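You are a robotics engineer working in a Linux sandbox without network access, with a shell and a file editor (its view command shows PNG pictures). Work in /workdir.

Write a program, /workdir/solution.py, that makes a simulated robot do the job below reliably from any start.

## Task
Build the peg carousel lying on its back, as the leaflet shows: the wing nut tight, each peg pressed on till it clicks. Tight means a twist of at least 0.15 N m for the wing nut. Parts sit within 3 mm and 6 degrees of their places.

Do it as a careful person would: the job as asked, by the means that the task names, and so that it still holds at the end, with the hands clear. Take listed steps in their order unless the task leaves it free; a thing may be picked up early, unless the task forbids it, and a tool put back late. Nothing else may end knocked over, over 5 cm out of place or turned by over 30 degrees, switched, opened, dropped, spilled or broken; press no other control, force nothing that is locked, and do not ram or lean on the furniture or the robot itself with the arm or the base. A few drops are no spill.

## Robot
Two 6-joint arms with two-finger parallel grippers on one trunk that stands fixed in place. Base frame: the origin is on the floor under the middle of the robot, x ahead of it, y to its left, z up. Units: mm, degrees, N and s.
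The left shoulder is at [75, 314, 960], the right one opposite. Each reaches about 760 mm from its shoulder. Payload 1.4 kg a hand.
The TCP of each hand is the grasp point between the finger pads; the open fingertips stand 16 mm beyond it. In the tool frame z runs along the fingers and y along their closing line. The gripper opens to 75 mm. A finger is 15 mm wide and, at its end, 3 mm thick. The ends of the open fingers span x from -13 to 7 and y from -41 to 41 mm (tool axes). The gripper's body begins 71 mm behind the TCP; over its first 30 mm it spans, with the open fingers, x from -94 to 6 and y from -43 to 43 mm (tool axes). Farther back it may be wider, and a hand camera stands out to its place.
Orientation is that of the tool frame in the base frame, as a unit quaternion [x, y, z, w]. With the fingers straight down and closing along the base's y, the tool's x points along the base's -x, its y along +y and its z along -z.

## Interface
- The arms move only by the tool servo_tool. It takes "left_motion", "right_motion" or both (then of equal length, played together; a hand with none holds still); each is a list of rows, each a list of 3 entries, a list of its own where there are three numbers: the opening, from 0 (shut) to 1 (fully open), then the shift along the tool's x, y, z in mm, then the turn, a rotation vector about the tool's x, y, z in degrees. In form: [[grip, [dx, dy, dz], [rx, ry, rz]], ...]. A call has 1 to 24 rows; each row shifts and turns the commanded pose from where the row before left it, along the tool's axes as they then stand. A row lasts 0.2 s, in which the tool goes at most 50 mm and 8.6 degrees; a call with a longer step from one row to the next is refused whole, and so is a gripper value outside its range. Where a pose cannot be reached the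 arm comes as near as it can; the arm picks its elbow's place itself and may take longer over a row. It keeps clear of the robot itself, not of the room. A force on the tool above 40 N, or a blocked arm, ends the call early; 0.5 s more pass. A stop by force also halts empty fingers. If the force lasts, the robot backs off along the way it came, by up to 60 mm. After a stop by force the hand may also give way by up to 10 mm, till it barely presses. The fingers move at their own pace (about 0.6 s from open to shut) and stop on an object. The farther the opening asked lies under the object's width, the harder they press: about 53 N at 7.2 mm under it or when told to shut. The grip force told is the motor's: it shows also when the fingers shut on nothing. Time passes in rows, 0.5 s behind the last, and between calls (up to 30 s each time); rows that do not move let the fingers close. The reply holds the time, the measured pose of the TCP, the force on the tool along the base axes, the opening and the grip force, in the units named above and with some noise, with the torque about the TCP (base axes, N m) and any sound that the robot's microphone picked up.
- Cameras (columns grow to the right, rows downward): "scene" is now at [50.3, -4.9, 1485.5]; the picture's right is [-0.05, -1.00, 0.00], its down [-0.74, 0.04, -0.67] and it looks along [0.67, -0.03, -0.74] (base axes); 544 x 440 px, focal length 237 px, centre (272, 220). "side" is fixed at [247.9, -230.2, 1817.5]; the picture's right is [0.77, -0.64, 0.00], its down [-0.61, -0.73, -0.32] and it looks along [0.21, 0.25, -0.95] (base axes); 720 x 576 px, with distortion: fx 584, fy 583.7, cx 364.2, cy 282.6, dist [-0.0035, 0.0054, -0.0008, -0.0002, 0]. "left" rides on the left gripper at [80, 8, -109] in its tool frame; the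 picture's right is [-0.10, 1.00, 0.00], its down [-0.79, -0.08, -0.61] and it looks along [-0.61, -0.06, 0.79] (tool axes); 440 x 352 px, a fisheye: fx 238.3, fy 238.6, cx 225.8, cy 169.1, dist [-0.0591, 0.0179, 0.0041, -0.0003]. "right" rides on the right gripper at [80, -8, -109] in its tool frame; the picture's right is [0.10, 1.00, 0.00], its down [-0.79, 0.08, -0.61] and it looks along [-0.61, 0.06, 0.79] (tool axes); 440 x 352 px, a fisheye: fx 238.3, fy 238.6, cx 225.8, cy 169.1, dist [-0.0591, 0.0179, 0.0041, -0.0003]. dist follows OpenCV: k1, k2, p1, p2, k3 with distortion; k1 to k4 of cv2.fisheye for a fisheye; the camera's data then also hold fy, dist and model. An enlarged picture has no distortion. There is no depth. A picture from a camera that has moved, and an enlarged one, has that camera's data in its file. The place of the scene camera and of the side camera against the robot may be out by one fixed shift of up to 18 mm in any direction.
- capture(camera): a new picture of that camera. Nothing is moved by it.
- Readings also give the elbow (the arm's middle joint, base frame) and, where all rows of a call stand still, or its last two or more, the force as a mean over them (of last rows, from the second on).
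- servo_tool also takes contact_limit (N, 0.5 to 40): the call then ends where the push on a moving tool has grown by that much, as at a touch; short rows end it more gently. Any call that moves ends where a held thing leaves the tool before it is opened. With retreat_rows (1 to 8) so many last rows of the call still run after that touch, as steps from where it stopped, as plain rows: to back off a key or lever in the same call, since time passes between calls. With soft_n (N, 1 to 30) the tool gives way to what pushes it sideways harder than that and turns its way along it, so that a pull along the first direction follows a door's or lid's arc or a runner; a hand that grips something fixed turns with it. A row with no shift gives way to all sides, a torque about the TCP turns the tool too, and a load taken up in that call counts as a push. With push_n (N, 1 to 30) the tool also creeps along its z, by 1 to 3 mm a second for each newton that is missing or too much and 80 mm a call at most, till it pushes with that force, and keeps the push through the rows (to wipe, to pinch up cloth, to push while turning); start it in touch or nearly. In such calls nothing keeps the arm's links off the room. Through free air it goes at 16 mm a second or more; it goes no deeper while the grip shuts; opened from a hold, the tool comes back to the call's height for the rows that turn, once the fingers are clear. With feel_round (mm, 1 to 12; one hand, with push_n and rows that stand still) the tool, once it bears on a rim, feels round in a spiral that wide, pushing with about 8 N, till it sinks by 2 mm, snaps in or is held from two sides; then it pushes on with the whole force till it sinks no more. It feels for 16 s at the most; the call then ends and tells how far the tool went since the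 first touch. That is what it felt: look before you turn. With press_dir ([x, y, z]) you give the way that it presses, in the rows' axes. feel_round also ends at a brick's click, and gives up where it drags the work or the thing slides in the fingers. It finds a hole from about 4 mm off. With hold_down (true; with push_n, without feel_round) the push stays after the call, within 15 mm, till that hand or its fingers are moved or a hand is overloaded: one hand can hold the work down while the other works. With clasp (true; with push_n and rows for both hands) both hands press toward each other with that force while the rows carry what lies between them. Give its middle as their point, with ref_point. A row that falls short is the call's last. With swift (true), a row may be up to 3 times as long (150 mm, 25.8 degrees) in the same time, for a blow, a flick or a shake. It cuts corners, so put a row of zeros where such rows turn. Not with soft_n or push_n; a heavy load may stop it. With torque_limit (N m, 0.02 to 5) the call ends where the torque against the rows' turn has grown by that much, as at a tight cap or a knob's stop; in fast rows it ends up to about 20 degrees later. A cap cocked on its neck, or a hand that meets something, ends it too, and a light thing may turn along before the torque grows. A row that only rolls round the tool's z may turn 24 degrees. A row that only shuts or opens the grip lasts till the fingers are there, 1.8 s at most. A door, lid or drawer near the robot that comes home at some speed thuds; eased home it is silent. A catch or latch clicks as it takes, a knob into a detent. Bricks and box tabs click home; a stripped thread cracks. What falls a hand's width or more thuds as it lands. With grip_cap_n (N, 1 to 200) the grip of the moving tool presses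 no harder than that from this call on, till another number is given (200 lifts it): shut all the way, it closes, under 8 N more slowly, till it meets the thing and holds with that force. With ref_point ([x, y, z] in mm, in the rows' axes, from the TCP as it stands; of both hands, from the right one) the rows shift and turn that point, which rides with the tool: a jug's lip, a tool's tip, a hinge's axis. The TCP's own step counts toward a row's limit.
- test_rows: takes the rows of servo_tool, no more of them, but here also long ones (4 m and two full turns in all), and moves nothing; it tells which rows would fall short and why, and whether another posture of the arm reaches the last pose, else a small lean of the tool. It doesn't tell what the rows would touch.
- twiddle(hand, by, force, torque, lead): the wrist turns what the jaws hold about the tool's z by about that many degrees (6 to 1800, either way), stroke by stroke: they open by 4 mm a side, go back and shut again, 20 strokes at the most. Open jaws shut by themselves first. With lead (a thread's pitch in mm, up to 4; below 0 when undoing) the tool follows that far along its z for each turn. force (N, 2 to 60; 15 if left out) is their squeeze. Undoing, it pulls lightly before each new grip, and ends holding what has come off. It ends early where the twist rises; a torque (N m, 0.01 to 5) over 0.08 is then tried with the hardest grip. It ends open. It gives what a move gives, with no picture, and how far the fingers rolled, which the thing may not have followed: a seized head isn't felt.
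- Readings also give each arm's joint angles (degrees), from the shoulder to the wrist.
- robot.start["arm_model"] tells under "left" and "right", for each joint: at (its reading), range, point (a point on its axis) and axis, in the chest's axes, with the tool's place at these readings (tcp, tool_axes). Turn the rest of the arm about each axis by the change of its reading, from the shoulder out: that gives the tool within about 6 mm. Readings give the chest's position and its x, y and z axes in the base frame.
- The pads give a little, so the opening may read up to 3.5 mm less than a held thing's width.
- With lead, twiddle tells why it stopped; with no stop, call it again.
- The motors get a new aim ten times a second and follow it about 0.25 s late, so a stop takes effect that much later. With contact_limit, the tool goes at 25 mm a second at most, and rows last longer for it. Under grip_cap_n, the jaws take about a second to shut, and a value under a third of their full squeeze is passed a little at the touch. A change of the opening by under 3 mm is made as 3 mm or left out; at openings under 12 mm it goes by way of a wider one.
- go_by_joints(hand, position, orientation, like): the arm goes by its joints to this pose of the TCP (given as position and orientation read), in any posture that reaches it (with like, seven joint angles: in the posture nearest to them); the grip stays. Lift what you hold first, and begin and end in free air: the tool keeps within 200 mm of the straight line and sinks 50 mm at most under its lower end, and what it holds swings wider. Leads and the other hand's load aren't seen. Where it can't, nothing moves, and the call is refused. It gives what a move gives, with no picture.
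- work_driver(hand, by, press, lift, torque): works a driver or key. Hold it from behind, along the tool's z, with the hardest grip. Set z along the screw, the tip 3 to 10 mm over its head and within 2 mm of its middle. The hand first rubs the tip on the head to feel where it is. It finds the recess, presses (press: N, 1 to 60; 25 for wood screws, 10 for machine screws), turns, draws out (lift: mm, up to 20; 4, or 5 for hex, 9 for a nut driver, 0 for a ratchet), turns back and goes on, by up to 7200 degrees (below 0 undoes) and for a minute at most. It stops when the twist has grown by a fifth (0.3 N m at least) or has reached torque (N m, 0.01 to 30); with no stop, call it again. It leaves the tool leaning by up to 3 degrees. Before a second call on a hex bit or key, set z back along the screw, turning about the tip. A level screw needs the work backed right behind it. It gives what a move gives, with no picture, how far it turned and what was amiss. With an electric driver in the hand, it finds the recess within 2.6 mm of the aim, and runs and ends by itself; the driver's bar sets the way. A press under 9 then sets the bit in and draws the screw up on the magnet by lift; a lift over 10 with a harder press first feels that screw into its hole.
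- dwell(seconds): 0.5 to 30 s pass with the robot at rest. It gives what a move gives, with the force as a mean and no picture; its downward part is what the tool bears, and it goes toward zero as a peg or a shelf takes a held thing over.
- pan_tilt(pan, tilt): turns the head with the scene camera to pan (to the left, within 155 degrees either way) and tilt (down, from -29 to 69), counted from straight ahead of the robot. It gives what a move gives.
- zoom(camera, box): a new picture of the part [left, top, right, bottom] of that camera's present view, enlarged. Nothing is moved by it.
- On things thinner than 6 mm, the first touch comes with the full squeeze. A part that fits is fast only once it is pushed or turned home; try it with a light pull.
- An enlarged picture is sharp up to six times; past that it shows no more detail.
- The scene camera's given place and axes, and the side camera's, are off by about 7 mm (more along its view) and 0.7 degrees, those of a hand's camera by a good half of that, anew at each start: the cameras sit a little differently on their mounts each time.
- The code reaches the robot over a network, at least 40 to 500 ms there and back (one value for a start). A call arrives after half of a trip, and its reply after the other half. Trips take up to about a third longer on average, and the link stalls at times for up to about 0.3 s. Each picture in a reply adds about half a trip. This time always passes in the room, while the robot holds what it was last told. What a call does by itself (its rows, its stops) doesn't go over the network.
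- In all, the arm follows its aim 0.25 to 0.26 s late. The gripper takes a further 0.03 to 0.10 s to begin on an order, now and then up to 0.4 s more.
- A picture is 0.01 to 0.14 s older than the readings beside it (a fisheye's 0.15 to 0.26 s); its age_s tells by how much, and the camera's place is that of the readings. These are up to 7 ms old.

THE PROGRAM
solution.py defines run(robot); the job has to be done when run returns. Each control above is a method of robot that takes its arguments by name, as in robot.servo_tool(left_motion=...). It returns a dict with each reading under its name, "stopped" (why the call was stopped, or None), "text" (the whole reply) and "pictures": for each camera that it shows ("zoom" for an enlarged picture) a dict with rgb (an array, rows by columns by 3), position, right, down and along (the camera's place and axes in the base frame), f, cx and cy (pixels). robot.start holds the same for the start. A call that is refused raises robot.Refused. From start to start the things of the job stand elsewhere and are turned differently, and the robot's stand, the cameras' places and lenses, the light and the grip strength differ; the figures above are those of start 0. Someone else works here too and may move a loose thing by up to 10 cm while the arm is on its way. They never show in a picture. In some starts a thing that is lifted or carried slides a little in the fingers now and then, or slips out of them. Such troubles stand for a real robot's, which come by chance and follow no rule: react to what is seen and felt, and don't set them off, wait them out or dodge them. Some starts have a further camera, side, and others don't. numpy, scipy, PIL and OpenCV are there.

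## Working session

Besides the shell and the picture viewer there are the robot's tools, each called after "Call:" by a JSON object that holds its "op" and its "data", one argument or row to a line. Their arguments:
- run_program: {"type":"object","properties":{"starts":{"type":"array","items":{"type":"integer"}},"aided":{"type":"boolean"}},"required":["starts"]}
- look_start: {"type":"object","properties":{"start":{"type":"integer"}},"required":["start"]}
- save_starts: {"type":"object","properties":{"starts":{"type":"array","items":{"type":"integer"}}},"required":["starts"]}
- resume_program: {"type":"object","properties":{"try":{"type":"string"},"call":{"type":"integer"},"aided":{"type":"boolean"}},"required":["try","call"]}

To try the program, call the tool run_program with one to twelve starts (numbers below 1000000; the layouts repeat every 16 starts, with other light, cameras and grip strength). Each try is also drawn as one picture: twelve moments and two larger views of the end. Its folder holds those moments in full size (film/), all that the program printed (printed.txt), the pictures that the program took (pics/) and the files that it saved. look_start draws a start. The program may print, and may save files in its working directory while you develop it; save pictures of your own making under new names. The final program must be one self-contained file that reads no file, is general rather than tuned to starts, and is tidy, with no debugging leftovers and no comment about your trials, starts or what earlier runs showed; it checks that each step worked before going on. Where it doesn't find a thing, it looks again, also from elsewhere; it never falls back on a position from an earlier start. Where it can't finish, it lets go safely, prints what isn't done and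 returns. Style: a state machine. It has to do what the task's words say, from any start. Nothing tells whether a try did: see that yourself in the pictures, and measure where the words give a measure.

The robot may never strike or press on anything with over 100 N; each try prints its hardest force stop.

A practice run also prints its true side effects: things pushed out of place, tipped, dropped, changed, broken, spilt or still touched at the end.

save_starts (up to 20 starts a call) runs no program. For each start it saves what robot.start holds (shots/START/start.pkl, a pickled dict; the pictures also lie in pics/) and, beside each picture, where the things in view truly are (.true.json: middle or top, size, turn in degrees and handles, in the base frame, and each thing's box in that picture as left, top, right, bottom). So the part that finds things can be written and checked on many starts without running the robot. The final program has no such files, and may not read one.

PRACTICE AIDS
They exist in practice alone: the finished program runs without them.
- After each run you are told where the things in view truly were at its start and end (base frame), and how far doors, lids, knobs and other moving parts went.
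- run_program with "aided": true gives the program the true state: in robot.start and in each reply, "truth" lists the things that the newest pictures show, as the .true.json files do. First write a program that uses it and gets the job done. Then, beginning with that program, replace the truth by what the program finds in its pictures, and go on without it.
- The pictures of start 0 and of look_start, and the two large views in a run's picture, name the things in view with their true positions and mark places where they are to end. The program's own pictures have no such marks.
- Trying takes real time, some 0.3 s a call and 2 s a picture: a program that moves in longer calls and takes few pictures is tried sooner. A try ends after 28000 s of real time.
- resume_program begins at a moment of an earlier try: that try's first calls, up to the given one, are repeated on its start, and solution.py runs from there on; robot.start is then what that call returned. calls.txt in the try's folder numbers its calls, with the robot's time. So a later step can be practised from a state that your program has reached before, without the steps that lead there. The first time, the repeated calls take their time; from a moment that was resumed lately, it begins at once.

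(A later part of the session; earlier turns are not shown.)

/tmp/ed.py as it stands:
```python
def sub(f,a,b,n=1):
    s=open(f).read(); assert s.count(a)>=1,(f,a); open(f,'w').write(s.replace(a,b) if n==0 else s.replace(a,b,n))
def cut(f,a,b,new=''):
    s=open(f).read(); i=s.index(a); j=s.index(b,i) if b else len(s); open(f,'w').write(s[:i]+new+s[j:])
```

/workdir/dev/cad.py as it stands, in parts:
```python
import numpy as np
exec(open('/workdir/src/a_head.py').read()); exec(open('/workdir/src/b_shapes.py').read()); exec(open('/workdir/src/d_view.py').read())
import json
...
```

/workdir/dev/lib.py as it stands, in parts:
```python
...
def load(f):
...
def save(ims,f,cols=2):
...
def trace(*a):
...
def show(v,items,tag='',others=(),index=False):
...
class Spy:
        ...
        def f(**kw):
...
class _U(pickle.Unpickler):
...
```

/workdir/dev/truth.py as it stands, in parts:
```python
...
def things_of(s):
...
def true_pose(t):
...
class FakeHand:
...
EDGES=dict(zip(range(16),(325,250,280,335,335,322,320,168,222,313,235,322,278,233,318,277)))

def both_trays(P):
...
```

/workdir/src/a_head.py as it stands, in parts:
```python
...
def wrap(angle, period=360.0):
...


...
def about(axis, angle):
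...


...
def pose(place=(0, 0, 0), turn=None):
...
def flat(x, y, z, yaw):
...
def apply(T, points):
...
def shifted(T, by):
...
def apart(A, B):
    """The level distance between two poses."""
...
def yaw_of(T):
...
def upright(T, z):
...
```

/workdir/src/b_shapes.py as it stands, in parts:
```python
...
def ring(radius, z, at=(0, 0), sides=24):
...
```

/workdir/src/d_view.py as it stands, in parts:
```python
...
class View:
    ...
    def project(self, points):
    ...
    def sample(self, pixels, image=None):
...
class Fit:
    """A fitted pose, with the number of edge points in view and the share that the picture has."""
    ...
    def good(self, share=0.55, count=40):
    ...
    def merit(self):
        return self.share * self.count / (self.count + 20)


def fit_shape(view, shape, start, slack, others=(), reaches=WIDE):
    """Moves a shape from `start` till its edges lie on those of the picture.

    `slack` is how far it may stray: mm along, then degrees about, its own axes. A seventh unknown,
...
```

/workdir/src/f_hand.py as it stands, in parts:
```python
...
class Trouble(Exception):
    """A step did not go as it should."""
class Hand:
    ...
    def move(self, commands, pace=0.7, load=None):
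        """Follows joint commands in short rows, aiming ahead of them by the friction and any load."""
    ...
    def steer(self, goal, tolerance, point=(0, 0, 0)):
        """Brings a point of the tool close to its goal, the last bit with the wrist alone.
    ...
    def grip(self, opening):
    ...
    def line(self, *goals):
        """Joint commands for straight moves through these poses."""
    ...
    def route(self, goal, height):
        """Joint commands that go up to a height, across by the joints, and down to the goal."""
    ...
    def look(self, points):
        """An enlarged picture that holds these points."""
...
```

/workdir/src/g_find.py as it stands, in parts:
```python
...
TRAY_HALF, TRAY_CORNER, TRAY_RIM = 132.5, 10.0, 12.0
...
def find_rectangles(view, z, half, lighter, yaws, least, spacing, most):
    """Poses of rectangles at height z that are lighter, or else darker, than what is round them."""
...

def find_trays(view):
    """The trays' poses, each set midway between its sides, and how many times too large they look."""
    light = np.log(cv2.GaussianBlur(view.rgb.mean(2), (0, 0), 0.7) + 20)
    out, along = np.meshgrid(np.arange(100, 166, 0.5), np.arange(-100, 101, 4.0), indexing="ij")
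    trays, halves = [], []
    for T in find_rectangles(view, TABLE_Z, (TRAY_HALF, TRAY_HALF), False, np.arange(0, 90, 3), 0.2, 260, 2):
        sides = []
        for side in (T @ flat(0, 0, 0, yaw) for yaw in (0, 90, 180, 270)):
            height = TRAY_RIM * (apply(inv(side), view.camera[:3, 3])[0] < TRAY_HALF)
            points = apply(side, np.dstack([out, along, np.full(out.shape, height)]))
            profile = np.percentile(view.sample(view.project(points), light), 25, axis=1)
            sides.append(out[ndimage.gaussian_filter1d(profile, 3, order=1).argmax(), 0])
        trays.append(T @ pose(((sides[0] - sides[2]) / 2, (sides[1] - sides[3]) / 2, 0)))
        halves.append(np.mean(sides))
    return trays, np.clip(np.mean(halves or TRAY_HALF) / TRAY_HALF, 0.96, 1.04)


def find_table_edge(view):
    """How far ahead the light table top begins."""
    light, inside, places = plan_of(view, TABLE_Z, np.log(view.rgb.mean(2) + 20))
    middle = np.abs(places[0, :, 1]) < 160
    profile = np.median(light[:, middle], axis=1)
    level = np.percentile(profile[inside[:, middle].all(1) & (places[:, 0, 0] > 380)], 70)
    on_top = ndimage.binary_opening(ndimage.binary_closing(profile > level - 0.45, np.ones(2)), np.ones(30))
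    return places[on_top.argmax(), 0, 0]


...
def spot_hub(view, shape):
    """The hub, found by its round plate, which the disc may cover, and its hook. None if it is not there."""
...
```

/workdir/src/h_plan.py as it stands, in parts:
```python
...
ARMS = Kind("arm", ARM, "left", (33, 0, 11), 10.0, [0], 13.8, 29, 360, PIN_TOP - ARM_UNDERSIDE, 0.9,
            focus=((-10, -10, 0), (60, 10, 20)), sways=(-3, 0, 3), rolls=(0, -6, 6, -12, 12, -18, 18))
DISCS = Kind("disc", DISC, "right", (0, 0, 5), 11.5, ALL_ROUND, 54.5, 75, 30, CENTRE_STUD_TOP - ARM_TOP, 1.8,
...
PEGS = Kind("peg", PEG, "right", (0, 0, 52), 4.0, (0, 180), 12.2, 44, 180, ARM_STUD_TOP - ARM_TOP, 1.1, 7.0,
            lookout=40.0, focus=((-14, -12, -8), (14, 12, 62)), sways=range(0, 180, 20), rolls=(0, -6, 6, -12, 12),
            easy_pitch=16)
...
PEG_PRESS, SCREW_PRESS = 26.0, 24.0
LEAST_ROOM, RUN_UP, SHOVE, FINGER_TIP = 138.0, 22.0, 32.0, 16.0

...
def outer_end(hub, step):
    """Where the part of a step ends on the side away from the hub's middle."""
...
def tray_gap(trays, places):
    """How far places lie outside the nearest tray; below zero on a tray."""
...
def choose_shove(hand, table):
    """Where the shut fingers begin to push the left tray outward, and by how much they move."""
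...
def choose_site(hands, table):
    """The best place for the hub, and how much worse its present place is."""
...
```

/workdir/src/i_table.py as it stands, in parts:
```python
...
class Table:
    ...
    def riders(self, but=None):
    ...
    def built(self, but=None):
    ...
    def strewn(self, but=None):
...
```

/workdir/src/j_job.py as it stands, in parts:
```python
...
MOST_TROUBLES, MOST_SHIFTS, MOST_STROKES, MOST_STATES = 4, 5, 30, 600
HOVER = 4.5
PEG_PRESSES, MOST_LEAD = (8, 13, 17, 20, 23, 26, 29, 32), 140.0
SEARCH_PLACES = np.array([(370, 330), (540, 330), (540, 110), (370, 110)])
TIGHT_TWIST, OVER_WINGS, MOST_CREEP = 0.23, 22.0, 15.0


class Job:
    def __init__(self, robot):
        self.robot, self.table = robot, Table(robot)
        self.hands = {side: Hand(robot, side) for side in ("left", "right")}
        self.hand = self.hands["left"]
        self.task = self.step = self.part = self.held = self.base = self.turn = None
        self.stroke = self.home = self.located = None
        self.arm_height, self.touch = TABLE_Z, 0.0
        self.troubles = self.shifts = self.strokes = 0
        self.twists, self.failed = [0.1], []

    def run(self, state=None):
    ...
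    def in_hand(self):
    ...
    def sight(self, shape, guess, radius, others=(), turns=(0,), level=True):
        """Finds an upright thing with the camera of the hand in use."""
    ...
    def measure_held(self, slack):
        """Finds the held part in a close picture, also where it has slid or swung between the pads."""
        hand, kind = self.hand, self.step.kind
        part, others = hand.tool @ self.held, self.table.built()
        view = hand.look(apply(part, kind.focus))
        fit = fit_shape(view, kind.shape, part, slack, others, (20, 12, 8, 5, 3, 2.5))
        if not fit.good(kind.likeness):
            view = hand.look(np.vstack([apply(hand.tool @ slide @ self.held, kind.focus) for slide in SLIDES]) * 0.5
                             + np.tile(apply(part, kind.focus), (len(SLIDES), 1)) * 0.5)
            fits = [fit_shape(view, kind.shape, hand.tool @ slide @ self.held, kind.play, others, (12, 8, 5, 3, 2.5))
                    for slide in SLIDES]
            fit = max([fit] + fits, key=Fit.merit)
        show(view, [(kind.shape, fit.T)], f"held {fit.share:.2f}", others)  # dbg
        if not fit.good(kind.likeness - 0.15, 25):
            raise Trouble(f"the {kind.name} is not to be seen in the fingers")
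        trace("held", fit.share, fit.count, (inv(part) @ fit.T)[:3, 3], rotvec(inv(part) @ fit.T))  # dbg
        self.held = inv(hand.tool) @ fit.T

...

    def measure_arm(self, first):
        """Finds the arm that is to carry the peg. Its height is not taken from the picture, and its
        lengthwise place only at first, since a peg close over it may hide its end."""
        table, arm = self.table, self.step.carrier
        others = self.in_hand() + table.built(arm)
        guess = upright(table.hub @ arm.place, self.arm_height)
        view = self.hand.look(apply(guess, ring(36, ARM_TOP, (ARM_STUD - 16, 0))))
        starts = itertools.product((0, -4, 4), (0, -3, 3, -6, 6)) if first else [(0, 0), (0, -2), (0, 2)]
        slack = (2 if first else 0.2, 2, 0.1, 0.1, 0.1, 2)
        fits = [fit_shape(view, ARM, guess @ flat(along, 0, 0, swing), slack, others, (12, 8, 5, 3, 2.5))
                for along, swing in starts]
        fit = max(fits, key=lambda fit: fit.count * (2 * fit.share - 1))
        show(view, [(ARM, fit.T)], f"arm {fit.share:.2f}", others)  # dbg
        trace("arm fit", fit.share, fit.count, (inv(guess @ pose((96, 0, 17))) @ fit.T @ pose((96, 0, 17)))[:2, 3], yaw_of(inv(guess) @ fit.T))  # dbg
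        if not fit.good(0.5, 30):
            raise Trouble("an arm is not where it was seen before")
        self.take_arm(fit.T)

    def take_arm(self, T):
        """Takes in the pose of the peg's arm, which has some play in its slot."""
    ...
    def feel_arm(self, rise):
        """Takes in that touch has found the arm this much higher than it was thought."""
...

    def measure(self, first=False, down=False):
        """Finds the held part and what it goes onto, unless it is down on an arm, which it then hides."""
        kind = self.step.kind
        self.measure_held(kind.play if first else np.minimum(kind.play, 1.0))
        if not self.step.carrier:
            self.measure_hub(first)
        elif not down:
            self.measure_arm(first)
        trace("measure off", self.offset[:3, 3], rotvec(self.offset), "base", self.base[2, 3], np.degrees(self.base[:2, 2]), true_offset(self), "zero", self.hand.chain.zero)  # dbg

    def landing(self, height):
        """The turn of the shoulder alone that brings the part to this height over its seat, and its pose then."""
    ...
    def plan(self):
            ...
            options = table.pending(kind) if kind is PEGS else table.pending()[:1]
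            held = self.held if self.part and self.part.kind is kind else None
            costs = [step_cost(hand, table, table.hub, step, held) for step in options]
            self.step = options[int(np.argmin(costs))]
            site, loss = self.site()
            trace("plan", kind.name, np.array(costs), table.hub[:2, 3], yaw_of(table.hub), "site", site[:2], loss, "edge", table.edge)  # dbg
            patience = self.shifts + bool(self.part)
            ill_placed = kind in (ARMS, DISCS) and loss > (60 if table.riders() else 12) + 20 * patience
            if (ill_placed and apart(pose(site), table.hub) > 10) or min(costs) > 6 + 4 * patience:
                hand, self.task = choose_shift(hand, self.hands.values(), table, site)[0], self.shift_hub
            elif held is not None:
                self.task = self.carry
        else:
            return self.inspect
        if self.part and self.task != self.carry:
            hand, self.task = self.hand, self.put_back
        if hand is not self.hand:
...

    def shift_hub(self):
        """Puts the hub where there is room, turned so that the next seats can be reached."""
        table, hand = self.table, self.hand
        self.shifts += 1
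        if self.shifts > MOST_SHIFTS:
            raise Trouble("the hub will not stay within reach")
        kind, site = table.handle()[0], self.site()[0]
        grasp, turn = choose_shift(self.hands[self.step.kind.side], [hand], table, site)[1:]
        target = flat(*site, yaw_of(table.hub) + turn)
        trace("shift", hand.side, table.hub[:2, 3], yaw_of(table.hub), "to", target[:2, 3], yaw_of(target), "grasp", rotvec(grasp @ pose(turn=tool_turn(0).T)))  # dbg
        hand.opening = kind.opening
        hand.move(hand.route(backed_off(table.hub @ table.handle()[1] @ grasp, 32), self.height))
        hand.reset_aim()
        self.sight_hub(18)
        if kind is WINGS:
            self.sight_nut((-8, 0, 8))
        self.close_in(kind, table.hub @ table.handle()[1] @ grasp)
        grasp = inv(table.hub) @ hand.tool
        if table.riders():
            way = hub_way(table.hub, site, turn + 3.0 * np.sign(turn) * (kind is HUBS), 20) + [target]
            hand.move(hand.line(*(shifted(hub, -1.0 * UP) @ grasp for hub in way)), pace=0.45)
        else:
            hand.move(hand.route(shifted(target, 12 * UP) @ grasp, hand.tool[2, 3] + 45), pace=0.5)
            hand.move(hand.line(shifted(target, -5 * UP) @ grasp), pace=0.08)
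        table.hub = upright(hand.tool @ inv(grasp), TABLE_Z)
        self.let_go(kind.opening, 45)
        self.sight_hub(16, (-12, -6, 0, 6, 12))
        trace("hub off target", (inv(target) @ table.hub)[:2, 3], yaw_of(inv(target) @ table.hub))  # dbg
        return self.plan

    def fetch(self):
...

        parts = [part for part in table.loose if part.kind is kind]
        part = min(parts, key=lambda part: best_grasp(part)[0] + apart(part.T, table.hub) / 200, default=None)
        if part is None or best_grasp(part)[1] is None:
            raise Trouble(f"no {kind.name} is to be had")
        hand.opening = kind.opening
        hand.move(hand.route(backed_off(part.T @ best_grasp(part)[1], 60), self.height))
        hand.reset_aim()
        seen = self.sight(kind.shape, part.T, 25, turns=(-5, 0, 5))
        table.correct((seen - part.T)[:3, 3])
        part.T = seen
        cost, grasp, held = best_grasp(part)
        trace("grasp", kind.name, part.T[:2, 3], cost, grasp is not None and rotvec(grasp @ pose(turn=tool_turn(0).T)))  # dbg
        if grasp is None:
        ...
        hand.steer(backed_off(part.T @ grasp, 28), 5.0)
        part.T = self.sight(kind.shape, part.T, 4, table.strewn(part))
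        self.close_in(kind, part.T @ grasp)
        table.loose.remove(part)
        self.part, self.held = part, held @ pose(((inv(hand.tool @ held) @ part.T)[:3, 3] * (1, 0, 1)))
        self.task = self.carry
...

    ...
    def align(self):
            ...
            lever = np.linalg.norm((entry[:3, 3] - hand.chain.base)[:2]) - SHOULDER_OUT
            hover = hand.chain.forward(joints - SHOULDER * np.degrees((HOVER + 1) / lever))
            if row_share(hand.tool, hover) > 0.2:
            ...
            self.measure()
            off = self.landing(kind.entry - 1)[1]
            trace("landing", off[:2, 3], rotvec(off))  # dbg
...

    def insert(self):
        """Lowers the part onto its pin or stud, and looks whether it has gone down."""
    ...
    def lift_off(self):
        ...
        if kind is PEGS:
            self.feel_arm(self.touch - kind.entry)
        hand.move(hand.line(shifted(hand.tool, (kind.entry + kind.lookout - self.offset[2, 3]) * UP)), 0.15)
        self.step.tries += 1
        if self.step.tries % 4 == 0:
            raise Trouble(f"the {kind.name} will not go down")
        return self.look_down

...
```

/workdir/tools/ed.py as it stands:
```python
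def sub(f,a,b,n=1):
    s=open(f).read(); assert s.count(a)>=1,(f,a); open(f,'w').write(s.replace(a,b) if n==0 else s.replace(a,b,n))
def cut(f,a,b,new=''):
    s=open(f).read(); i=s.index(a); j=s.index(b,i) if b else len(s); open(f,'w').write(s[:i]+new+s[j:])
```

View /workdir/v/a.png

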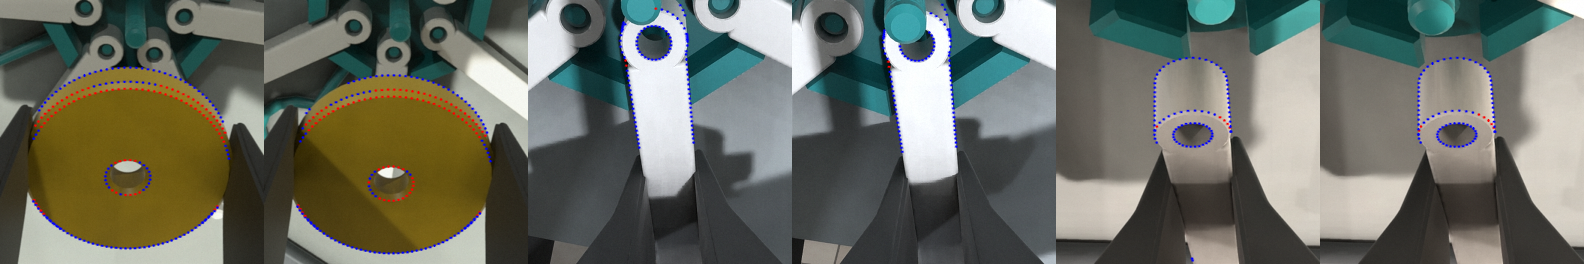

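```bash
cd /workdir && python - <<'E'
import sys; sys.path.insert(0,'tools')
from ed import *
G,H,I,J='src/g_find.py','src/h_plan.py','src/i_table.py','src/j_job.py'
cut(J,'        if not fit.good(kind.likeness):','        show(view, [(kind.shape, fit.T)], f"held','''        if not fit.good(0.7):
            fit = max([fit] + [fit_shape(view, kind.shape, hand.tool @ slide @ self.held, kind.play, others,
                                         (12, 8, 5, 3, 2.5)) for slide in SLIDES], key=Fit.merit)
''')
sub(J,'fit.good(kind.likeness - 0.15, 25)','fit.good(0.46, 25)')
sub(J,'TIGHT_TWIST, OVER_WINGS, MOST_CREEP = 0.23, 22.0, 15.0\n','''TIGHT_TWIST, OVER_WINGS, MOST_CREEP = 0.23, 22.0, 15.0
SLIDES = [pose((x, 0, z), about(1, swing)) for x in range(-12, 13, 4) for z in (-4, 0, 4) for swing in (-8, 0, 8)]
PEG_AIMS = (0.3, 0.3, 1.8, -1.2)
''')
cut(J,'    def measure_arm(self, first):','        show(view, [(ARM, fit.T)], f"arm','''    def measure_arm(self, first):
        """Finds the arm that is to carry the peg. Its height is not taken from the picture, and its
        lengthwise place only where its end shows, which a peg close over it may hide."""
        table, arm = self.table, self.step.carrier
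        others = self.in_hand() + table.built(arm)
        guess = upright(table.hub @ arm.place, self.arm_height)
        view = self.hand.look(apply(guess, ring(40 if first else 36, ARM_TOP, (ARM_STUD - 16, 0))))

        def best_fit(alongs, asides, slack):
            starts = [guess @ flat(along, aside / 2, 0, 0.3 * aside) for along in alongs for aside in asides]
            return max((fit_shape(view, ARM, T, (slack, 2, 0.1, 0.1, 0.1, 2), others, (12, 8, 5, 3, 2.5))
                        for T in starts), key=Fit.surplus)

        if first:
            fit = best_fit((0, -4, 4, -8, 8), range(-24, 25, 4), 2.0)
        else:
            fit, free = best_fit([0], (0, -3, 3), 0.2), best_fit((0, -2.5, 2.5), (0, -3, 3), 1.5)
            fit = free if free.surplus() > fit.surplus() + 6 else fit
''')
sub('src/d_view.py','''        return self.share * self.count / (self.count + 20)
''','''        return self.share * self.count / (self.count + 20)

    def surplus(self):
        """How many more edge points were found than missed."""
        return self.count * (2 * self.share - 1)
''')
# landing
sub(J,'''        hand, kind = self.hand, self.step.kind
        for attempt in range(6):
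            entry = self.seat @ pose((0, 0, kind.entry - 1))
''','''        hand, kind = self.hand, self.step.kind
        meet = kind.entry + (PEG_AIMS[self.step.tries % len(PEG_AIMS)] if kind is PEGS else -1.0)
        for attempt in range(6):
            entry = self.seat @ pose((0, 0, meet))
''')
sub(J,'np.degrees((HOVER + 1) / lever))','np.degrees((kind.entry + HOVER - meet) / lever))')
sub(J,'off = self.landing(kind.entry - 1)[1]','off = self.landing(meet)[1]')
sub(J,'self.feel_arm(self.touch - kind.entry)','self.feel_arm(self.touch + FLEX - kind.entry)')
sub(J,'HOVER = 4.5\n','HOVER, FLEX = 4.5, 0.7\n')
sub(J,'''        if self.step.tries % 4 == 0:
''','''        if self.step.tries % len(PEG_AIMS) == 0:
            self.table.awkward += [outer_end(self.table.hub, self.step)] * 2
''')
# fetch
sub(J,'seen = self.sight(kind.shape, part.T, 25, turns=(-5, 0, 5))','seen = self.sight(kind.shape, part.T, 25, turns=kind.sways)')
sub(J,'''        part.T = self.sight(kind.shape, part.T, 4, table.strewn(part))
        self.close_in''','''        part.T = self.sight(kind.shape, part.T, 4, table.strewn(part))
        if apart(part.T, seen) > 12:
            raise Trouble(f"the {kind.name} has moved")
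        self.close_in''')
sub(H,'sways=(-3, 0, 3)','sways=(-4, 0, 4)')
# make room
sub(J,'''        self.twists, self.failed = [0.1], []
''','''        self.twists, self.failed, self.shoved = [0.1], [], False
''')
sub(J,'''            if (ill_placed and apart''','''            if not (self.shoved or table.riders()) and tray_gap(table.trays, site) < LEAST_ROOM:
                self.task = self.make_room
            elif (ill_placed and apart''')
sub(J,'''    def shift_hub(self):''','''    def make_room(self):
        """Pushes a tray a little aside, once, where the two leave the carousel too little room."""
        hand, self.shoved = self.hand, True
        start, way = choose_shove(hand, self.table)
        if start is None:
            return self.plan
        hand.opening = 0.0
        hand.move(hand.route(shifted(start, 30 * UP), self.height))
        hand.move(hand.line(shifted(start, 6 * UP)), pace=0.2)
        hand.steer(start, 2.0, (0, 0, FINGER_TIP))
        hand.move(hand.line(shifted(start, way)), pace=0.08)
        trace("shoved", (hand.tool - start)[:3, 3], hand.force)  # dbg
        hand.move(hand.line(shifted(hand.tool, 40 * UP - 0.15 * way)), pace=0.3)
        hand.grip(FULL_OPENING)
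        return self.survey

    def shift_hub(self):''')
E
sed -i 's/    def measure(self, first=False/    def measure(self, first=False/' src/j_job.py
cat > /tmp/tr4.py <<'E'
import sys; sys.path.insert(0,'/workdir/dev')
from truth import *
for d in sorted(glob.glob('runs/039_start*'))+glob.glob('runs/037_start7[0359]')+glob.glob('runs/037_start6[78]'):
    s=int(d.split('start')[1])%16
    fs=sorted(glob.glob(f'{d}/pics/*_zoom.png')); vs=[f for f in fs[:8] if json.load(open(f[:-4]+'.json'))['position'][2]>1300]
    v=load(vs[0]); mid=load(vs[1])
    P=[true_pose(x) for x in things_of(s)]; hub=[T for sh,T in P if sh is HUB][0]
    dz=(v.camera[2,3]-740)*(1/find_trays(v)[1]-1)
    v.camera=shifted(v.camera,dz*UP); mid.camera=shifted(mid.camera,dz*UP)
    import lib; lib.trace=lambda *a:0
    Ts,S2=find_trays(v); h=spot_hub(mid,HUB); e=(h-hub)[:3,3]; out=[]
    for T in both_trays(P):
        m=min(Ts,key=lambda U:apart(U,T)); out.append(np.r_[(m-T)[:2,3]-e[:2],wrap(yaw_of(m)-yaw_of(T),90)])
    st=pickle.load(open(f'shots/{s}/start.pkl','rb')); L,R=FakeHand(st,'left'),FakeHand(st,'right')
    t=Table(None); t.trays=[shifted(T,-e) for T in Ts]; t.edge=find_table_edge(v)-e[0]; t.hub=hub; site=choose_site([L,R],t)[0]
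    print(d[5:],s,'dz %.0f %.3f'%(dz,S2),'hub err',e[:2],'trays rel',*out,'edge %.0f'%(t.edge-EDGES[s]),'room %.0f true %.0f'%(tray_gap(t.trays,site),tray_gap(both_trays(P),site)), choose_shove(L,t)[0] is not None)
E
python /tmp/tr4.py
```

```text
039_start64 0 dz 12 0.998 hub err [10.7 10.4] trays rel [ 1.7 -0.3  1. ] [-3.2  1.9  2. ] edge 0 room 138 true 138 True
039_start71 7 dz 10 0.960 hub err [15.8 17.4] trays rel [-4.3  0.3  0. ] [21.7  0.6  1. ] edge 20 room 145 true 143 True
039_start72 8 dz 9 1.001 hub err [ 7.7 -5.3] trays rel [ 2.3 -1.5  0. ] [-6.5 -1.  -1. ] edge 4 room 146 true 144 True
039_start74 10 dz -23 0.999 hub err [ 7.8 11.3] trays rel [-5.7  1.   0. ] [-0.5  0.3 -1. ] edge -11 room 167 true 168 True
039_start76 12 dz -4 1.000 hub err [10.9  6.8] trays rel [ 0.2 -2.6  0. ] [-3.4  1.2  1. ] edge -5 room 131 true 131 True
039_start77 13 dz 28 1.040 hub err [13.8 16.4] trays rel [  6.3 -13.2   0. ] [ 0.6 16.  -1. ] edge -13 room 168 true 155 True
039_start78 14 dz -13 1.000 hub err [16.  -2.7] trays rel [-4.7 -0.1  0. ] [-0.4  1.2 -1. ] edge 6 room 146 true 144 True
039_start81 1 dz 21 1.000 hub err [ 8.5 -2.8] trays rel [-8.   0.5  0. ] [ 3.6  3.4 -2. ] edge 26 room 146 true 141 True
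039_start82 2 dz -6 1.000 hub err [ 9.5 -3.5] trays rel [-2.5  2.4 -2. ] [-0.7  0.9  1. ] edge -6 room 146 true 147 True
039_start85 5 dz -3 1.001 hub err [-11.6  14.7] trays rel [-0.9  0.7  1. ] [0.6 2.8 0. ] edge 2 room 143 true 141 True
039_start86 6 dz 26 1.000 hub err [11.2 -5.9] trays rel [-1.4 -2.8  1. ] [-1.7  4.1 -1. ] edge 5 room 146 true 140 True
039_start95 15 dz 0 1.001 hub err [ 2.1 -8.5] trays rel [-2.6 -0.5  0. ] [-0.7  1.7 -1. ] edge -1 room 142 true 141 True
037_start75 11 dz -16 0.960 hub err [12.2 10.2] trays rel [-4.5  0.8  0. ] [28.9  0.7  0. ] edge 2 room 146 true 142 True
037_start79 15 dz 1 1.000 hub err [ 7.4 -6.4] trays rel [-0.1  0.6  0. ] [-3.1  0.6  2. ] edge -2 room 139 true 141 True
037_start70 6 dz -19 1.000 hub err [  7.9 -15.1] trays rel [-5.3 -0.5 -2. ] [ 1.6  0.8 -1. ] edge 6 room 146 true 143 True
037_start73 9 dz 5 1.000 hub err [-2.4 -0.7] trays rel [-2.5 -0.1  2. ] [-5.3  2.8  0. ] edge 9 room 125 true 123 True
037_start68 4 dz -5 0.999 hub err [ 2.9 -4.3] trays rel [-4.4 -1.2  0. ] [-0.9  0.8  0. ] edge -12 room 146 true 146 True
037_start67 3 dz -5 0.999 hub err [ 11.3 -18.1] trays rel [-2.5  1.7 -1. ] [-0.4  0.5  1. ] edge -12 room 146 true 149 True
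```

```bash
cd /workdir && cat > /tmp/tr5.py <<'E'
import sys; sys.path.insert(0,'/workdir/dev')
from truth import *
ims=[]
for d,dz in (('runs/039_start71',10),('runs/039_start77',0),('runs/037_start75',-16)):
    fs=sorted(glob.glob(f'{d}/pics/*_zoom.png')); vs=[f for f in fs[:8] if json.load(open(f[:-4]+'.json'))['position'][2]>1300]
    view=load(vs[0]); view.camera=shifted(view.camera,dz*UP)
    light = np.log(cv2.GaussianBlur(view.rgb.mean(2), (0, 0), 0.7) + 20)
    out, along = np.meshgrid(np.arange(100, 166, 0.5), np.arange(-100, 101, 4.0), indexing="ij")
    for T in find_rectangles(view, TABLE_Z, (TRAY_HALF, TRAY_HALF), False, np.arange(0, 90, 3), 0.2, 260, 2):
        r=[]
        for side in (T @ flat(0, 0, 0, yaw) for yaw in (0, 90, 180, 270)):
            height = TRAY_RIM * (apply(inv(side), view.camera[:3, 3])[0] < TRAY_HALF)
            points = apply(side, np.dstack([out, along, np.full(out.shape, height)]))
            profile = np.percentile(view.sample(view.project(points), light), 25, axis=1)
            g=ndimage.gaussian_filter1d(profile, 3, order=1); r.append((out[g.argmax(),0],round(float(g.max()*100),1)))
        print(d,T[:2,3],yaw_of(T),r)
    ims.append(view.rgb.astype(np.uint8)[60:330])
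save(ims,'v/a.png',3)
E
python /tmp/tr5.py
```

```text
runs/039_start71 [ 400. -408.] 0.0 [(121.0, 4.3), (134.0, 3.0), (148.0, 3.2), (123.0, 3.5)]
runs/039_start71 [406. 176.] 84.0 [(129.5, 3.2), (103.0, 2.5), (134.5, 2.1), (123.0, 4.8)]
runs/039_start77 [ 462. -248.] 87.0 [(133.5, 3.1), (147.5, 2.9), (127.0, 3.6), (123.0, 5.0)]
runs/039_start77 [436. 360.] 87.0 [(128.0, 3.5), (103.0, 3.1), (135.0, 2.6), (123.5, 5.2)]
runs/037_start75 [ 540. -350.] 0.0 [(120.0, 5.3), (133.5, 3.7), (149.5, 5.5), (125.0, 4.2)]
runs/037_start75 [554. 228.] 84.0 [(127.5, 3.9), (149.5, 4.0), (133.5, 2.8), (122.5, 6.3)]
```

View /workdir/v/a.png

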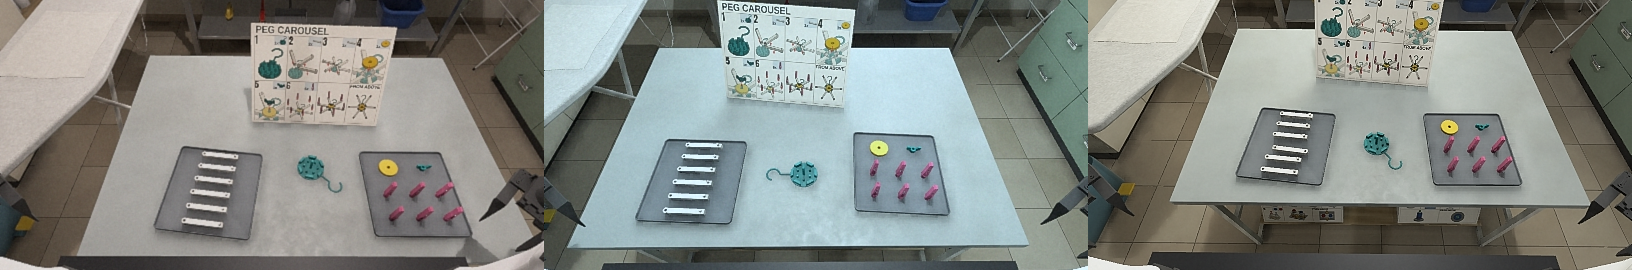

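```bash
cd /workdir && python - <<'E'
import sys; sys.path.insert(0,'tools')
from ed import *
G='src/g_find.py'
cut(G,'def find_trays(view):','def find_table_edge','''def find_trays(view):
    """The trays' poses, each set midway between its sides, and how many times too large they look."""
    light = np.log(cv2.GaussianBlur(view.rgb.mean(2), (0, 0), 0.7) + 20)
    steps = np.arange(-36, 36, 0.5) + TRAY_HALF
    out, along = np.meshgrid(steps, np.arange(-100, 101, 4.0), indexing="ij")

    def brightening(side):
        height = TRAY_RIM * (apply(inv(side), view.camera[:3, 3])[0] < TRAY_HALF)
        points = apply(side, np.dstack([out, along, np.full(out.shape, height)]))
        return ndimage.gaussian_filter1d(np.percentile(view.sample(view.project(points), light), 25, axis=1), 3, order=1)

    trays, halves = [], []
    for T in find_rectangles(view, TABLE_Z, (TRAY_HALF, TRAY_HALF), False, np.arange(0, 90, 3), 0.2, 260, 2):
        for _ in range(2):
            score = np.add.outer(brightening(T), brightening(T @ flat(0, 0, 0, 180)))
            score[np.abs(np.add.outer(steps, steps) / 2 - TRAY_HALF) > 9] = -np.inf
            ahead, behind = steps[list(np.unravel_index(score.argmax(), score.shape))]
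            halves.append((ahead + behind) / 2)
            T = T @ flat((ahead - behind) / 2, 0, 0, 90)
        trays.append(T)
    return trays, np.mean(halves or TRAY_HALF) / TRAY_HALF


''')
E
python /tmp/tr4.py
```

```text
039_start64 0 dz 12 0.999 hub err [10.5 10.3] trays rel [1.4 0.  1. ] [-3.5  1.7  2. ] edge 0 room 138 true 138 True
039_start71 7 dz 10 1.000 hub err [15.8 17.4] trays rel [-4.3  0.3  0. ] [-0.9  3.   1. ] edge 20 room 145 true 143 True
039_start72 8 dz 8 1.000 hub err [ 7.5 -5.3] trays rel [ 2.4 -1.2 -0. ] [-6.5 -1.3 -1. ] edge 4 room 146 true 144 True
039_start74 10 dz -22 1.000 hub err [ 7.9 11.4] trays rel [-5.4  1.  -0. ] [-0.6  0.6 -1. ] edge -11 room 167 true 168 True
039_start76 12 dz -4 1.000 hub err [10.9  6.8] trays rel [ 0.2 -2.6  0. ] [-3.4  1.2  1. ] edge -5 room 131 true 131 True
039_start77 13 dz -5 1.000 hub err [-0.1 15.1] trays rel [ 1.2 -0.9 -0. ] [-3.3  1.4 -1. ] edge -7 room 159 true 159 True
039_start78 14 dz -13 1.000 hub err [16.2 -2.7] trays rel [-4.9 -0.   0. ] [-0.3  1.3 -1. ] edge 6 room 146 true 144 True
039_start81 1 dz 21 1.000 hub err [ 8.5 -2.8] trays rel [-8.   0.5  0. ] [ 3.8  3.4 -2. ] edge 26 room 146 true 141 True
039_start82 2 dz -6 1.000 hub err [ 9.5 -3.5] trays rel [-2.7  2.4 -2. ] [-0.7  0.9  1. ] edge -6 room 146 true 147 True
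039_start85 5 dz -3 1.000 hub err [-11.7  14.7] trays rel [-1.   1.3  1. ] [0.5 2.8 0. ] edge 2 room 143 true 141 True
039_start86 6 dz 26 1.000 hub err [11.2 -5.9] trays rel [-1.4 -2.8  1. ] [-1.7  3.9 -1. ] edge 5 room 146 true 140 True
039_start95 15 dz 0 1.000 hub err [ 2.  -8.4] trays rel [-2.7 -0.3  0. ] [-0.6  1.7 -1. ] edge -1 room 142 true 141 True
037_start75 11 dz -16 1.000 hub err [12.3 10.2] trays rel [-4.4  0.8  0. ] [5.6 3.1 0. ] edge 4 room 146 true 142 True
037_start79 15 dz 1 1.000 hub err [ 7.4 -6.4] trays rel [-0.1  0.6  0. ] [-3.1  0.9  2. ] edge -2 room 139 true 141 True
037_start70 6 dz -18 1.001 hub err [  8.  -15.1] trays rel [-5.3 -1.  -2. ] [ 2.   1.1 -1. ] edge 6 room 146 true 143 True
037_start73 9 dz 5 1.000 hub err [-2.6 -0.7] trays rel [-2.9  0.1  2. ] [-5.4  2.7 -0. ] edge 10 room 125 true 123 True
037_start68 4 dz -5 1.000 hub err [ 2.9 -4.3] trays rel [-4.4 -1.2  0. ] [-0.9  0.8  0. ] edge -12 room 146 true 146 True
037_start67 3 dz -5 1.000 hub err [ 11.3 -18.1] trays rel [-2.5  1.2 -1. ] [-0.4  0.5  1. ] edge -12 room 147 true 149 True
```

```bash
cd /workdir && sed -i 's/FINGER_TIP = 138.0/FINGER_TIP = 135.0/' src/h_plan.py && cp /tmp/plain.py solution.py && cat solution.py
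```

```text
import sys; sys.path.insert(0,'/workdir/dev')
from lib import *
def run(robot):
    dev_run(robot)
```

Call:
{"op": "run_program", "data": {
  "starts": [76,89,71,92],
  "aided": true
}}

```text
start 76: the program ran to its end; ended at 1516 s after 944 calls; force stops 0; side effects: none; picture: runs/040_start76/film.png
truly, at the start (base frame, mm): carousel hub middle [529.0, -46.0, 761.0], turned -88.0 degrees; carousel arm middle [412.0, 195.0, 758.0], turned -58.0 degrees; carousel arm middle [448.0, 217.0, 758.0], turned -58.0 degrees; carousel arm middle [485.0, 240.0, 758.0], turned -58.0 degrees; carousel arm middle [522.0, 262.0, 758.0], turned -58.0 degrees; carousel arm middle [558.0, 285.0, 758.0], turned -58.0 degrees; carousel arm middle [595.0, 307.0, 758.0], turned -58.0 degrees; locking disc middle [573.0, -270.0, 749.0], turned -96.0 degrees; swivel peg middle [417.0, -228.0, 781.0], turned -96.0 degrees; swivel peg middle [409.0, -303.0, 781.0], turned -96.0 degrees; swivel peg middle [401.0, -377.0, 781.0], turned -96.0 degrees; swivel peg middle [486.0, -235.0, 781.0], turned -96.0 degrees; swivel peg middle [478.0, -310.0, 781.0], turned -96.0 degrees; swivel peg middle [471.0, -385.0, 781.0], turned -96.0 degrees; wing nut middle [562.0, -374.0, 755.0], turned -96.0 degrees; peg tray middle [493.0, -312.0, 746.0], turned -96.0 degrees
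truly, at the end (base frame, mm): carousel hub middle [392.0, -2.0, 761.0], turned 24.0 degrees; carousel arm middle [352.0, 6.0, 754.0], turned 142.0 degrees; carousel arm middle [416.0, 33.0, 754.0], turned 82.0 degrees; carousel arm middle [470.0, -7.0, 754.0], turned 25.0 degrees; carousel arm middle [465.0, -75.0, 754.0], turned -33.0 degrees; carousel arm middle [401.0, -105.0, 754.0], turned -94.0 degrees; carousel arm middle [345.0, -65.0, 754.0], turned -155.0 degrees; locking disc middle [407.0, -36.0, 763.0], turned -22.0 degrees; swivel peg middle [504.0, -101.0, 795.0], turned 147.0 degrees; swivel peg middle [422.0, 79.0, 795.0], turned -97.0 degrees; swivel peg middle [316.0, 35.0, 795.0], turned -38.0 degrees; swivel peg middle [398.0, -152.0, 795.0], turned -94.0 degrees; swivel peg middle [513.0, 12.0, 795.0], turned -155.0 degrees; swivel peg middle [303.0, -85.0, 795.0], turned -155.0 degrees; wing nut middle [407.0, -36.0, 779.0], turned -136.0 degrees; peg tray middle [491.0, -311.0, 746.0], turned -96.0 degrees
The carousel is built.
real 1126 s, cpu 82 s

start 89: the program ran to its end; ended at 1594 s after 920 calls; force stops 0; side effects: none; picture: runs/040_start89/film.png
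truly, at the start (base frame, mm): carousel hub middle [543.0, -87.0, 761.0], turned 22.0 degrees; carousel arm middle [424.0, 153.0, 758.0], turned -75.0 degrees; carousel arm middle [465.0, 165.0, 758.0], turned -75.0 degrees; carousel arm middle [507.0, 176.0, 758.0], turned -75.0 degrees; carousel arm middle [558.0, 179.0, 758.0], turned -79.0 degrees; carousel arm middle [590.0, 199.0, 758.0], turned -75.0 degrees; carousel arm middle [631.0, 211.0, 758.0], turned -75.0 degrees; locking disc middle [586.0, -301.0, 749.0], turned -86.0 degrees; swivel peg middle [424.0, -288.0, 781.0], turned -86.0 degrees; swivel peg middle [430.0, -363.0, 781.0], turned -86.0 degrees; swivel peg middle [436.0, -438.0, 781.0], turned -86.0 degrees; swivel peg middle [494.0, -283.0, 781.0], turned -86.0 degrees; swivel peg middle [500.0, -357.0, 781.0], turned -86.0 degrees; swivel peg middle [506.0, -432.0, 781.0], turned -86.0 degrees; wing nut middle [594.0, -405.0, 755.0], turned -86.0 degrees; peg tray middle [515.0, -356.0, 746.0], turned -86.0 degrees
truly, at the end (base frame, mm): carousel hub middle [481.0, -73.0, 761.0], turned -63.0 degrees; carousel arm middle [486.0, -33.0, 754.0], turned 56.0 degrees; carousel arm middle [518.0, -94.0, 754.0], turned -4.0 degrees; carousel arm middle [481.0, -151.0, 754.0], turned -61.0 degrees; carousel arm middle [413.0, -149.0, 754.0], turned -120.0 degrees; carousel arm middle [379.0, -89.0, 754.0], turned -180.0 degrees; carousel arm middle [415.0, -30.0, 754.0], turned 119.0 degrees; locking disc middle [448.0, -90.0, 763.0], turned -110.0 degrees; swivel peg middle [512.0, 6.0, 795.0], turned -124.0 degrees; swivel peg middle [390.0, -190.0, 795.0], turned -119.0 degrees; swivel peg middle [392.0, 11.0, 795.0], turned 119.0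 degrees; swivel peg middle [333.0, -89.0, 795.0], turned -179.0 degrees; swivel peg middle [565.0, -98.0, 795.0], turned -4.0 degrees; swivel peg middle [504.0, -192.0, 795.0], turned -60.0 degrees; wing nut middle [448.0, -90.0, 779.0], turned 133.0 degrees; peg tray middle [513.0, -356.0, 746.0], turned -86.0 degrees
release: the arm is not to be seen on its seat
The carousel is built.
real 1208 s, cpu 111 s

start 71: the program ran to its end; ended at 1340 s after 855 calls; force stops 0; side effects: none; picture: runs/040_start71/film.png
truly, at the start (base frame, mm): carousel hub middle [427.0, -163.0, 761.0], turned 138.0 degrees; carousel arm middle [271.0, 167.0, 758.0], turned -97.0 degrees; carousel arm middle [314.0, 162.0, 758.0], turned -97.0 degrees; carousel arm middle [357.0, 157.0, 758.0], turned -97.0 degrees; carousel arm middle [400.0, 152.0, 758.0], turned -97.0 degrees; carousel arm middle [442.0, 146.0, 758.0], turned -97.0 degrees; carousel arm middle [485.0, 141.0, 758.0], turned -97.0 degrees; locking disc middle [450.0, -370.0, 749.0], turned -90.0 degrees; swivel peg middle [290.0, -345.0, 781.0], turned -90.0 degrees; swivel peg middle [290.0, -420.0, 781.0], turned -90.0 degrees; swivel peg middle [290.0, -495.0, 781.0], turned -90.0 degrees; swivel peg middle [360.0, -345.0, 781.0], turned -90.0 degrees; swivel peg middle [360.0, -420.0, 781.0], turned -90.0 degrees; swivel peg middle [360.0, -495.0, 781.0], turned -90.0 degrees; wing nut middle [450.0, -475.0, 755.0], turned -90.0 degrees; peg tray middle [375.0, -420.0, 746.0], turned -90.0 degrees
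truly, at the end (base frame, mm): carousel hub middle [320.0, -148.0, 761.0], turned 120.0 degrees; carousel arm middle [421.0, -129.0, 754.0], turned 1.0 degrees; carousel arm middle [318.0, -69.0, 754.0], turned 120.0 degrees; carousel arm middle [317.0, -189.0, 754.0], turned -121.0 degrees; carousel arm middle [283.0, -129.0, 754.0], turned 180.0 degrees; carousel arm middle [387.0, -70.0, 754.0], turned 60.0 degrees; carousel arm middle [385.0, -190.0, 754.0], turned -62.0 degrees; locking disc middle [352.0, -129.0, 763.0], turned 174.0 degrees; swivel peg middle [292.0, -229.0, 795.0], turned 59.0 degrees; swivel peg middle [468.0, -128.0, 795.0], turned 1.0 degrees; swivel peg middle [407.0, -231.0, 795.0], turned -61.0 degrees; swivel peg middle [236.0, -129.0, 795.0], turned 180.0 degrees; swivel peg middle [410.0, -29.0, 795.0], turned 60.0 degrees; swivel peg middle [294.0, -28.0, 795.0], turned 120.0 degrees; wing nut middle [352.0, -130.0, 779.0], turned -42.0 degrees; peg tray middle [373.0, -419.0, 746.0], turned -90.0 degrees
The carousel is built.
real 1034 s, cpu 77 s

start 92: the program ran to its end; ended at 1447 s after 919 calls; force stops 0; side effects: none; picture: runs/040_start92/film.png
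truly, at the start (base frame, mm): carousel hub middle [529.0, -46.0, 761.0], turned -88.0 degrees; carousel arm middle [412.0, 195.0, 758.0], turned -58.0 degrees; carousel arm middle [448.0, 217.0, 758.0], turned -58.0 degrees; carousel arm middle [485.0, 240.0, 758.0], turned -58.0 degrees; carousel arm middle [522.0, 262.0, 758.0], turned -58.0 degrees; carousel arm middle [558.0, 285.0, 758.0], turned -58.0 degrees; carousel arm middle [595.0, 307.0, 758.0], turned -58.0 degrees; locking disc middle [573.0, -270.0, 749.0], turned -96.0 degrees; swivel peg middle [417.0, -228.0, 781.0], turned -96.0 degrees; swivel peg middle [409.0, -303.0, 781.0], turned -96.0 degrees; swivel peg middle [401.0, -377.0, 781.0], turned -96.0 degrees; swivel peg middle [486.0, -235.0, 781.0], turned -96.0 degrees; swivel peg middle [478.0, -310.0, 781.0], turned -96.0 degrees; swivel peg middle [471.0, -385.0, 781.0], turned -96.0 degrees; wing nut middle [562.0, -374.0, 755.0], turned -96.0 degrees; peg tray middle [493.0, -312.0, 746.0], turned -96.0 degrees
truly, at the end (base frame, mm): carousel hub middle [424.0, -3.0, 761.0], turned -32.0 degrees; carousel arm middle [405.0, 35.0, 754.0], turned 91.0 degrees; carousel arm middle [465.0, 0.0, 754.0], turned 31.0 degrees; carousel arm middle [465.0, -70.0, 754.0], turned -30.0 degrees; carousel arm middle [405.0, -103.0, 754.0], turned -89.0 degrees; carousel arm middle [345.0, -68.0, 754.0], turned -149.0 degrees; carousel arm middle [345.0, 0.0, 754.0], turned 151.0 degrees; locking disc middle [404.0, -34.0, 763.0], turned -64.0 degrees; swivel peg middle [406.0, -150.0, 795.0], turned -88.0 degrees; swivel peg middle [405.0, 82.0, 795.0], turned -89.0 degrees; swivel peg middle [305.0, -92.0, 795.0], turned -149.0 degrees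; swivel peg middle [505.0, -93.0, 795.0], turned 150.0 degrees; swivel peg middle [506.0, 24.0, 795.0], turned -149.0 degrees; swivel peg middle [305.0, 23.0, 795.0], turned 150.0 degrees; wing nut middle [405.0, -34.0, 779.0], turned 165.0 degrees; peg tray middle [492.0, -312.0, 746.0], turned -96.0 degrees
The carousel is built.
real 1114 s, cpu 76 s
```

```bash
cd /workdir && for s in 76 89 92; do echo == $s; grep -E "shoved|TROUBLE|\] plan arm|STATE make_room|STATE lift_off|STATE shift_hub" runs/040_start$s/log.txt | cut -c1-130 | head -24; done; python - <<'E'
import glob,json,numpy as np,sys
sys.path.insert(0,'/workdir/dev')
from lib import *
import lib
for s in (76,89,92):
    out=[]
    for f in sorted(glob.glob(f'runs/040_start{s}/ck_*.pkl')):
        job,name=lib._U(open(f,'rb')).load(); t=job.table
        if name=='plan' and job.located is None and len(t.trays)==2:
            a,b=sorted(t.trays,key=lambda T:T[1,3]); out.append((f[-8:-4],(b-a)[:2,3],round(wrap(yaw_of(b),90))))
    print(s,out)
E
```

```text
== 76
[11] plan arm [inf] [502.  -40.4] -28.20 site [396. -30.] 308.12 edge 284.00
[16] STATE make_room
[22] shoved [-25.7  35.6   1.2] [ 2.6 -0.6 -0.1]
[33] plan arm [13.6] [496.4 -47.7] -28.13 site [390. -30.] 242.52 edge 278.00
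[38] STATE shift_hub
[54] plan arm [0.] [395.  -35.2] -30.22 site [396. -33.] 22.33 edge 273.27
[98] plan arm [1.2] [393.9 -35.8] -26.45 site [396. -33.] 28.65 edge 275.87
[142] plan arm [0.8] [393.7 -35. ] -28.28 site [393. -33.] 18.32 edge 275.99
[224] plan arm [0.3] [387.6 -26.2] -36.88 site [390. -33.] 52.40 edge 275.99
[255] plan arm [inf] [384.9 -24.7] -38.15 site [390. -33.] 123.36 edge 276.66
[255] STATE shift_hub
[269] plan arm [0.8] [387.7 -35.3] 86.78 site [390. -33.] 38.21 edge 276.66
[307] plan arm [0.] [387.7 -35. ] 85.88 site [390. -33.] 45.52 edge 276.91
[737] STATE lift_off
[848] STATE shift_hub
== 89
[11] plan arm [inf] [ 559.1 -117.1] 83.27 site [ 438. -102.] 848.54 edge 324.00
[16] STATE make_room
[21] shoved [-11.4  42.    3.3] [ 2.  -2.   1.5]
[32] plan arm [inf] [ 562.5 -121. ] 83.20 site [438. -93.] 1011.58 edge 326.00
[37] STATE shift_hub
[55] plan arm [4.4] [433.9 -95.7] -42.06 site [435. -93.] 29.54 edge 321.90
[124] TROUBLE the arm is not to be seen on its seat
[134] plan arm [3.4] [434.3 -95.2] -39.37 site [438. -93.] 80.75 edge 326.00
[174] plan arm [3.4] [432.3 -92.2] -41.25 site [441. -93.] 127.95 edge 327.02
[207] plan arm [2.5] [432.4 -94.3] -41.98 site [441. -96.] 145.98 edge 327.80
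[233] plan arm [inf] [430.5 -94.7] -42.74 site [441. -96.] 182.41 edge 328.01
[241] STATE shift_hub
[253] plan arm [3.4] [442.6 -91.7] 83.51 site [441. -93.] 0.96 edge 327.09
[302] STATE lift_off
[336] plan arm [2.5] [442.7 -91.8] 78.70 site [444. -96.] 21.23 edge 329.95
[825] STATE shift_hub
== 92
[11] plan arm [inf] [504.3 -31.7] -27.88 site [402. -18.] 280.35 edge 288.00
[16] STATE make_room
[22] shoved [-25.   35.5   2.4] [ 3.3 -2.1  0.8]
[33] plan arm [inf] [496.2 -48. ] -27.81 site [396. -30.] 267.44 edge 280.00
[38] STATE shift_hub
[52] plan arm [0.] [387.7 -31.4] -15.13 site [390. -30.] 15.51 edge 275.63
[101] plan arm [0.8] [385.8 -31.5] -11.36 site [390. -30.] 59.06 edge 276.09
[137] plan arm [0.8] [384.6 -30.4] -12.14 site [396. -33.] 44.03 edge 275.29
[172] plan arm [0.] [383.7 -31.1] -13.31 site [396. -33.] 66.23 edge 275.29
[172] STATE shift_hub
[185] plan arm [1.2] [395.1 -35.1] 86.70 site [396. -33.] 17.30 edge 275.29
[225] plan arm [0.8] [392.3 -34.5] 85.55 site [390. -33.] 11.29 edge 275.39
[261] plan arm [0.1] [391.1 -33.7] 84.04 site [390. -33.] 5.61 edge 275.39
[716] STATE lift_off
[822] STATE shift_hub
76 []
89 []
92 []
```

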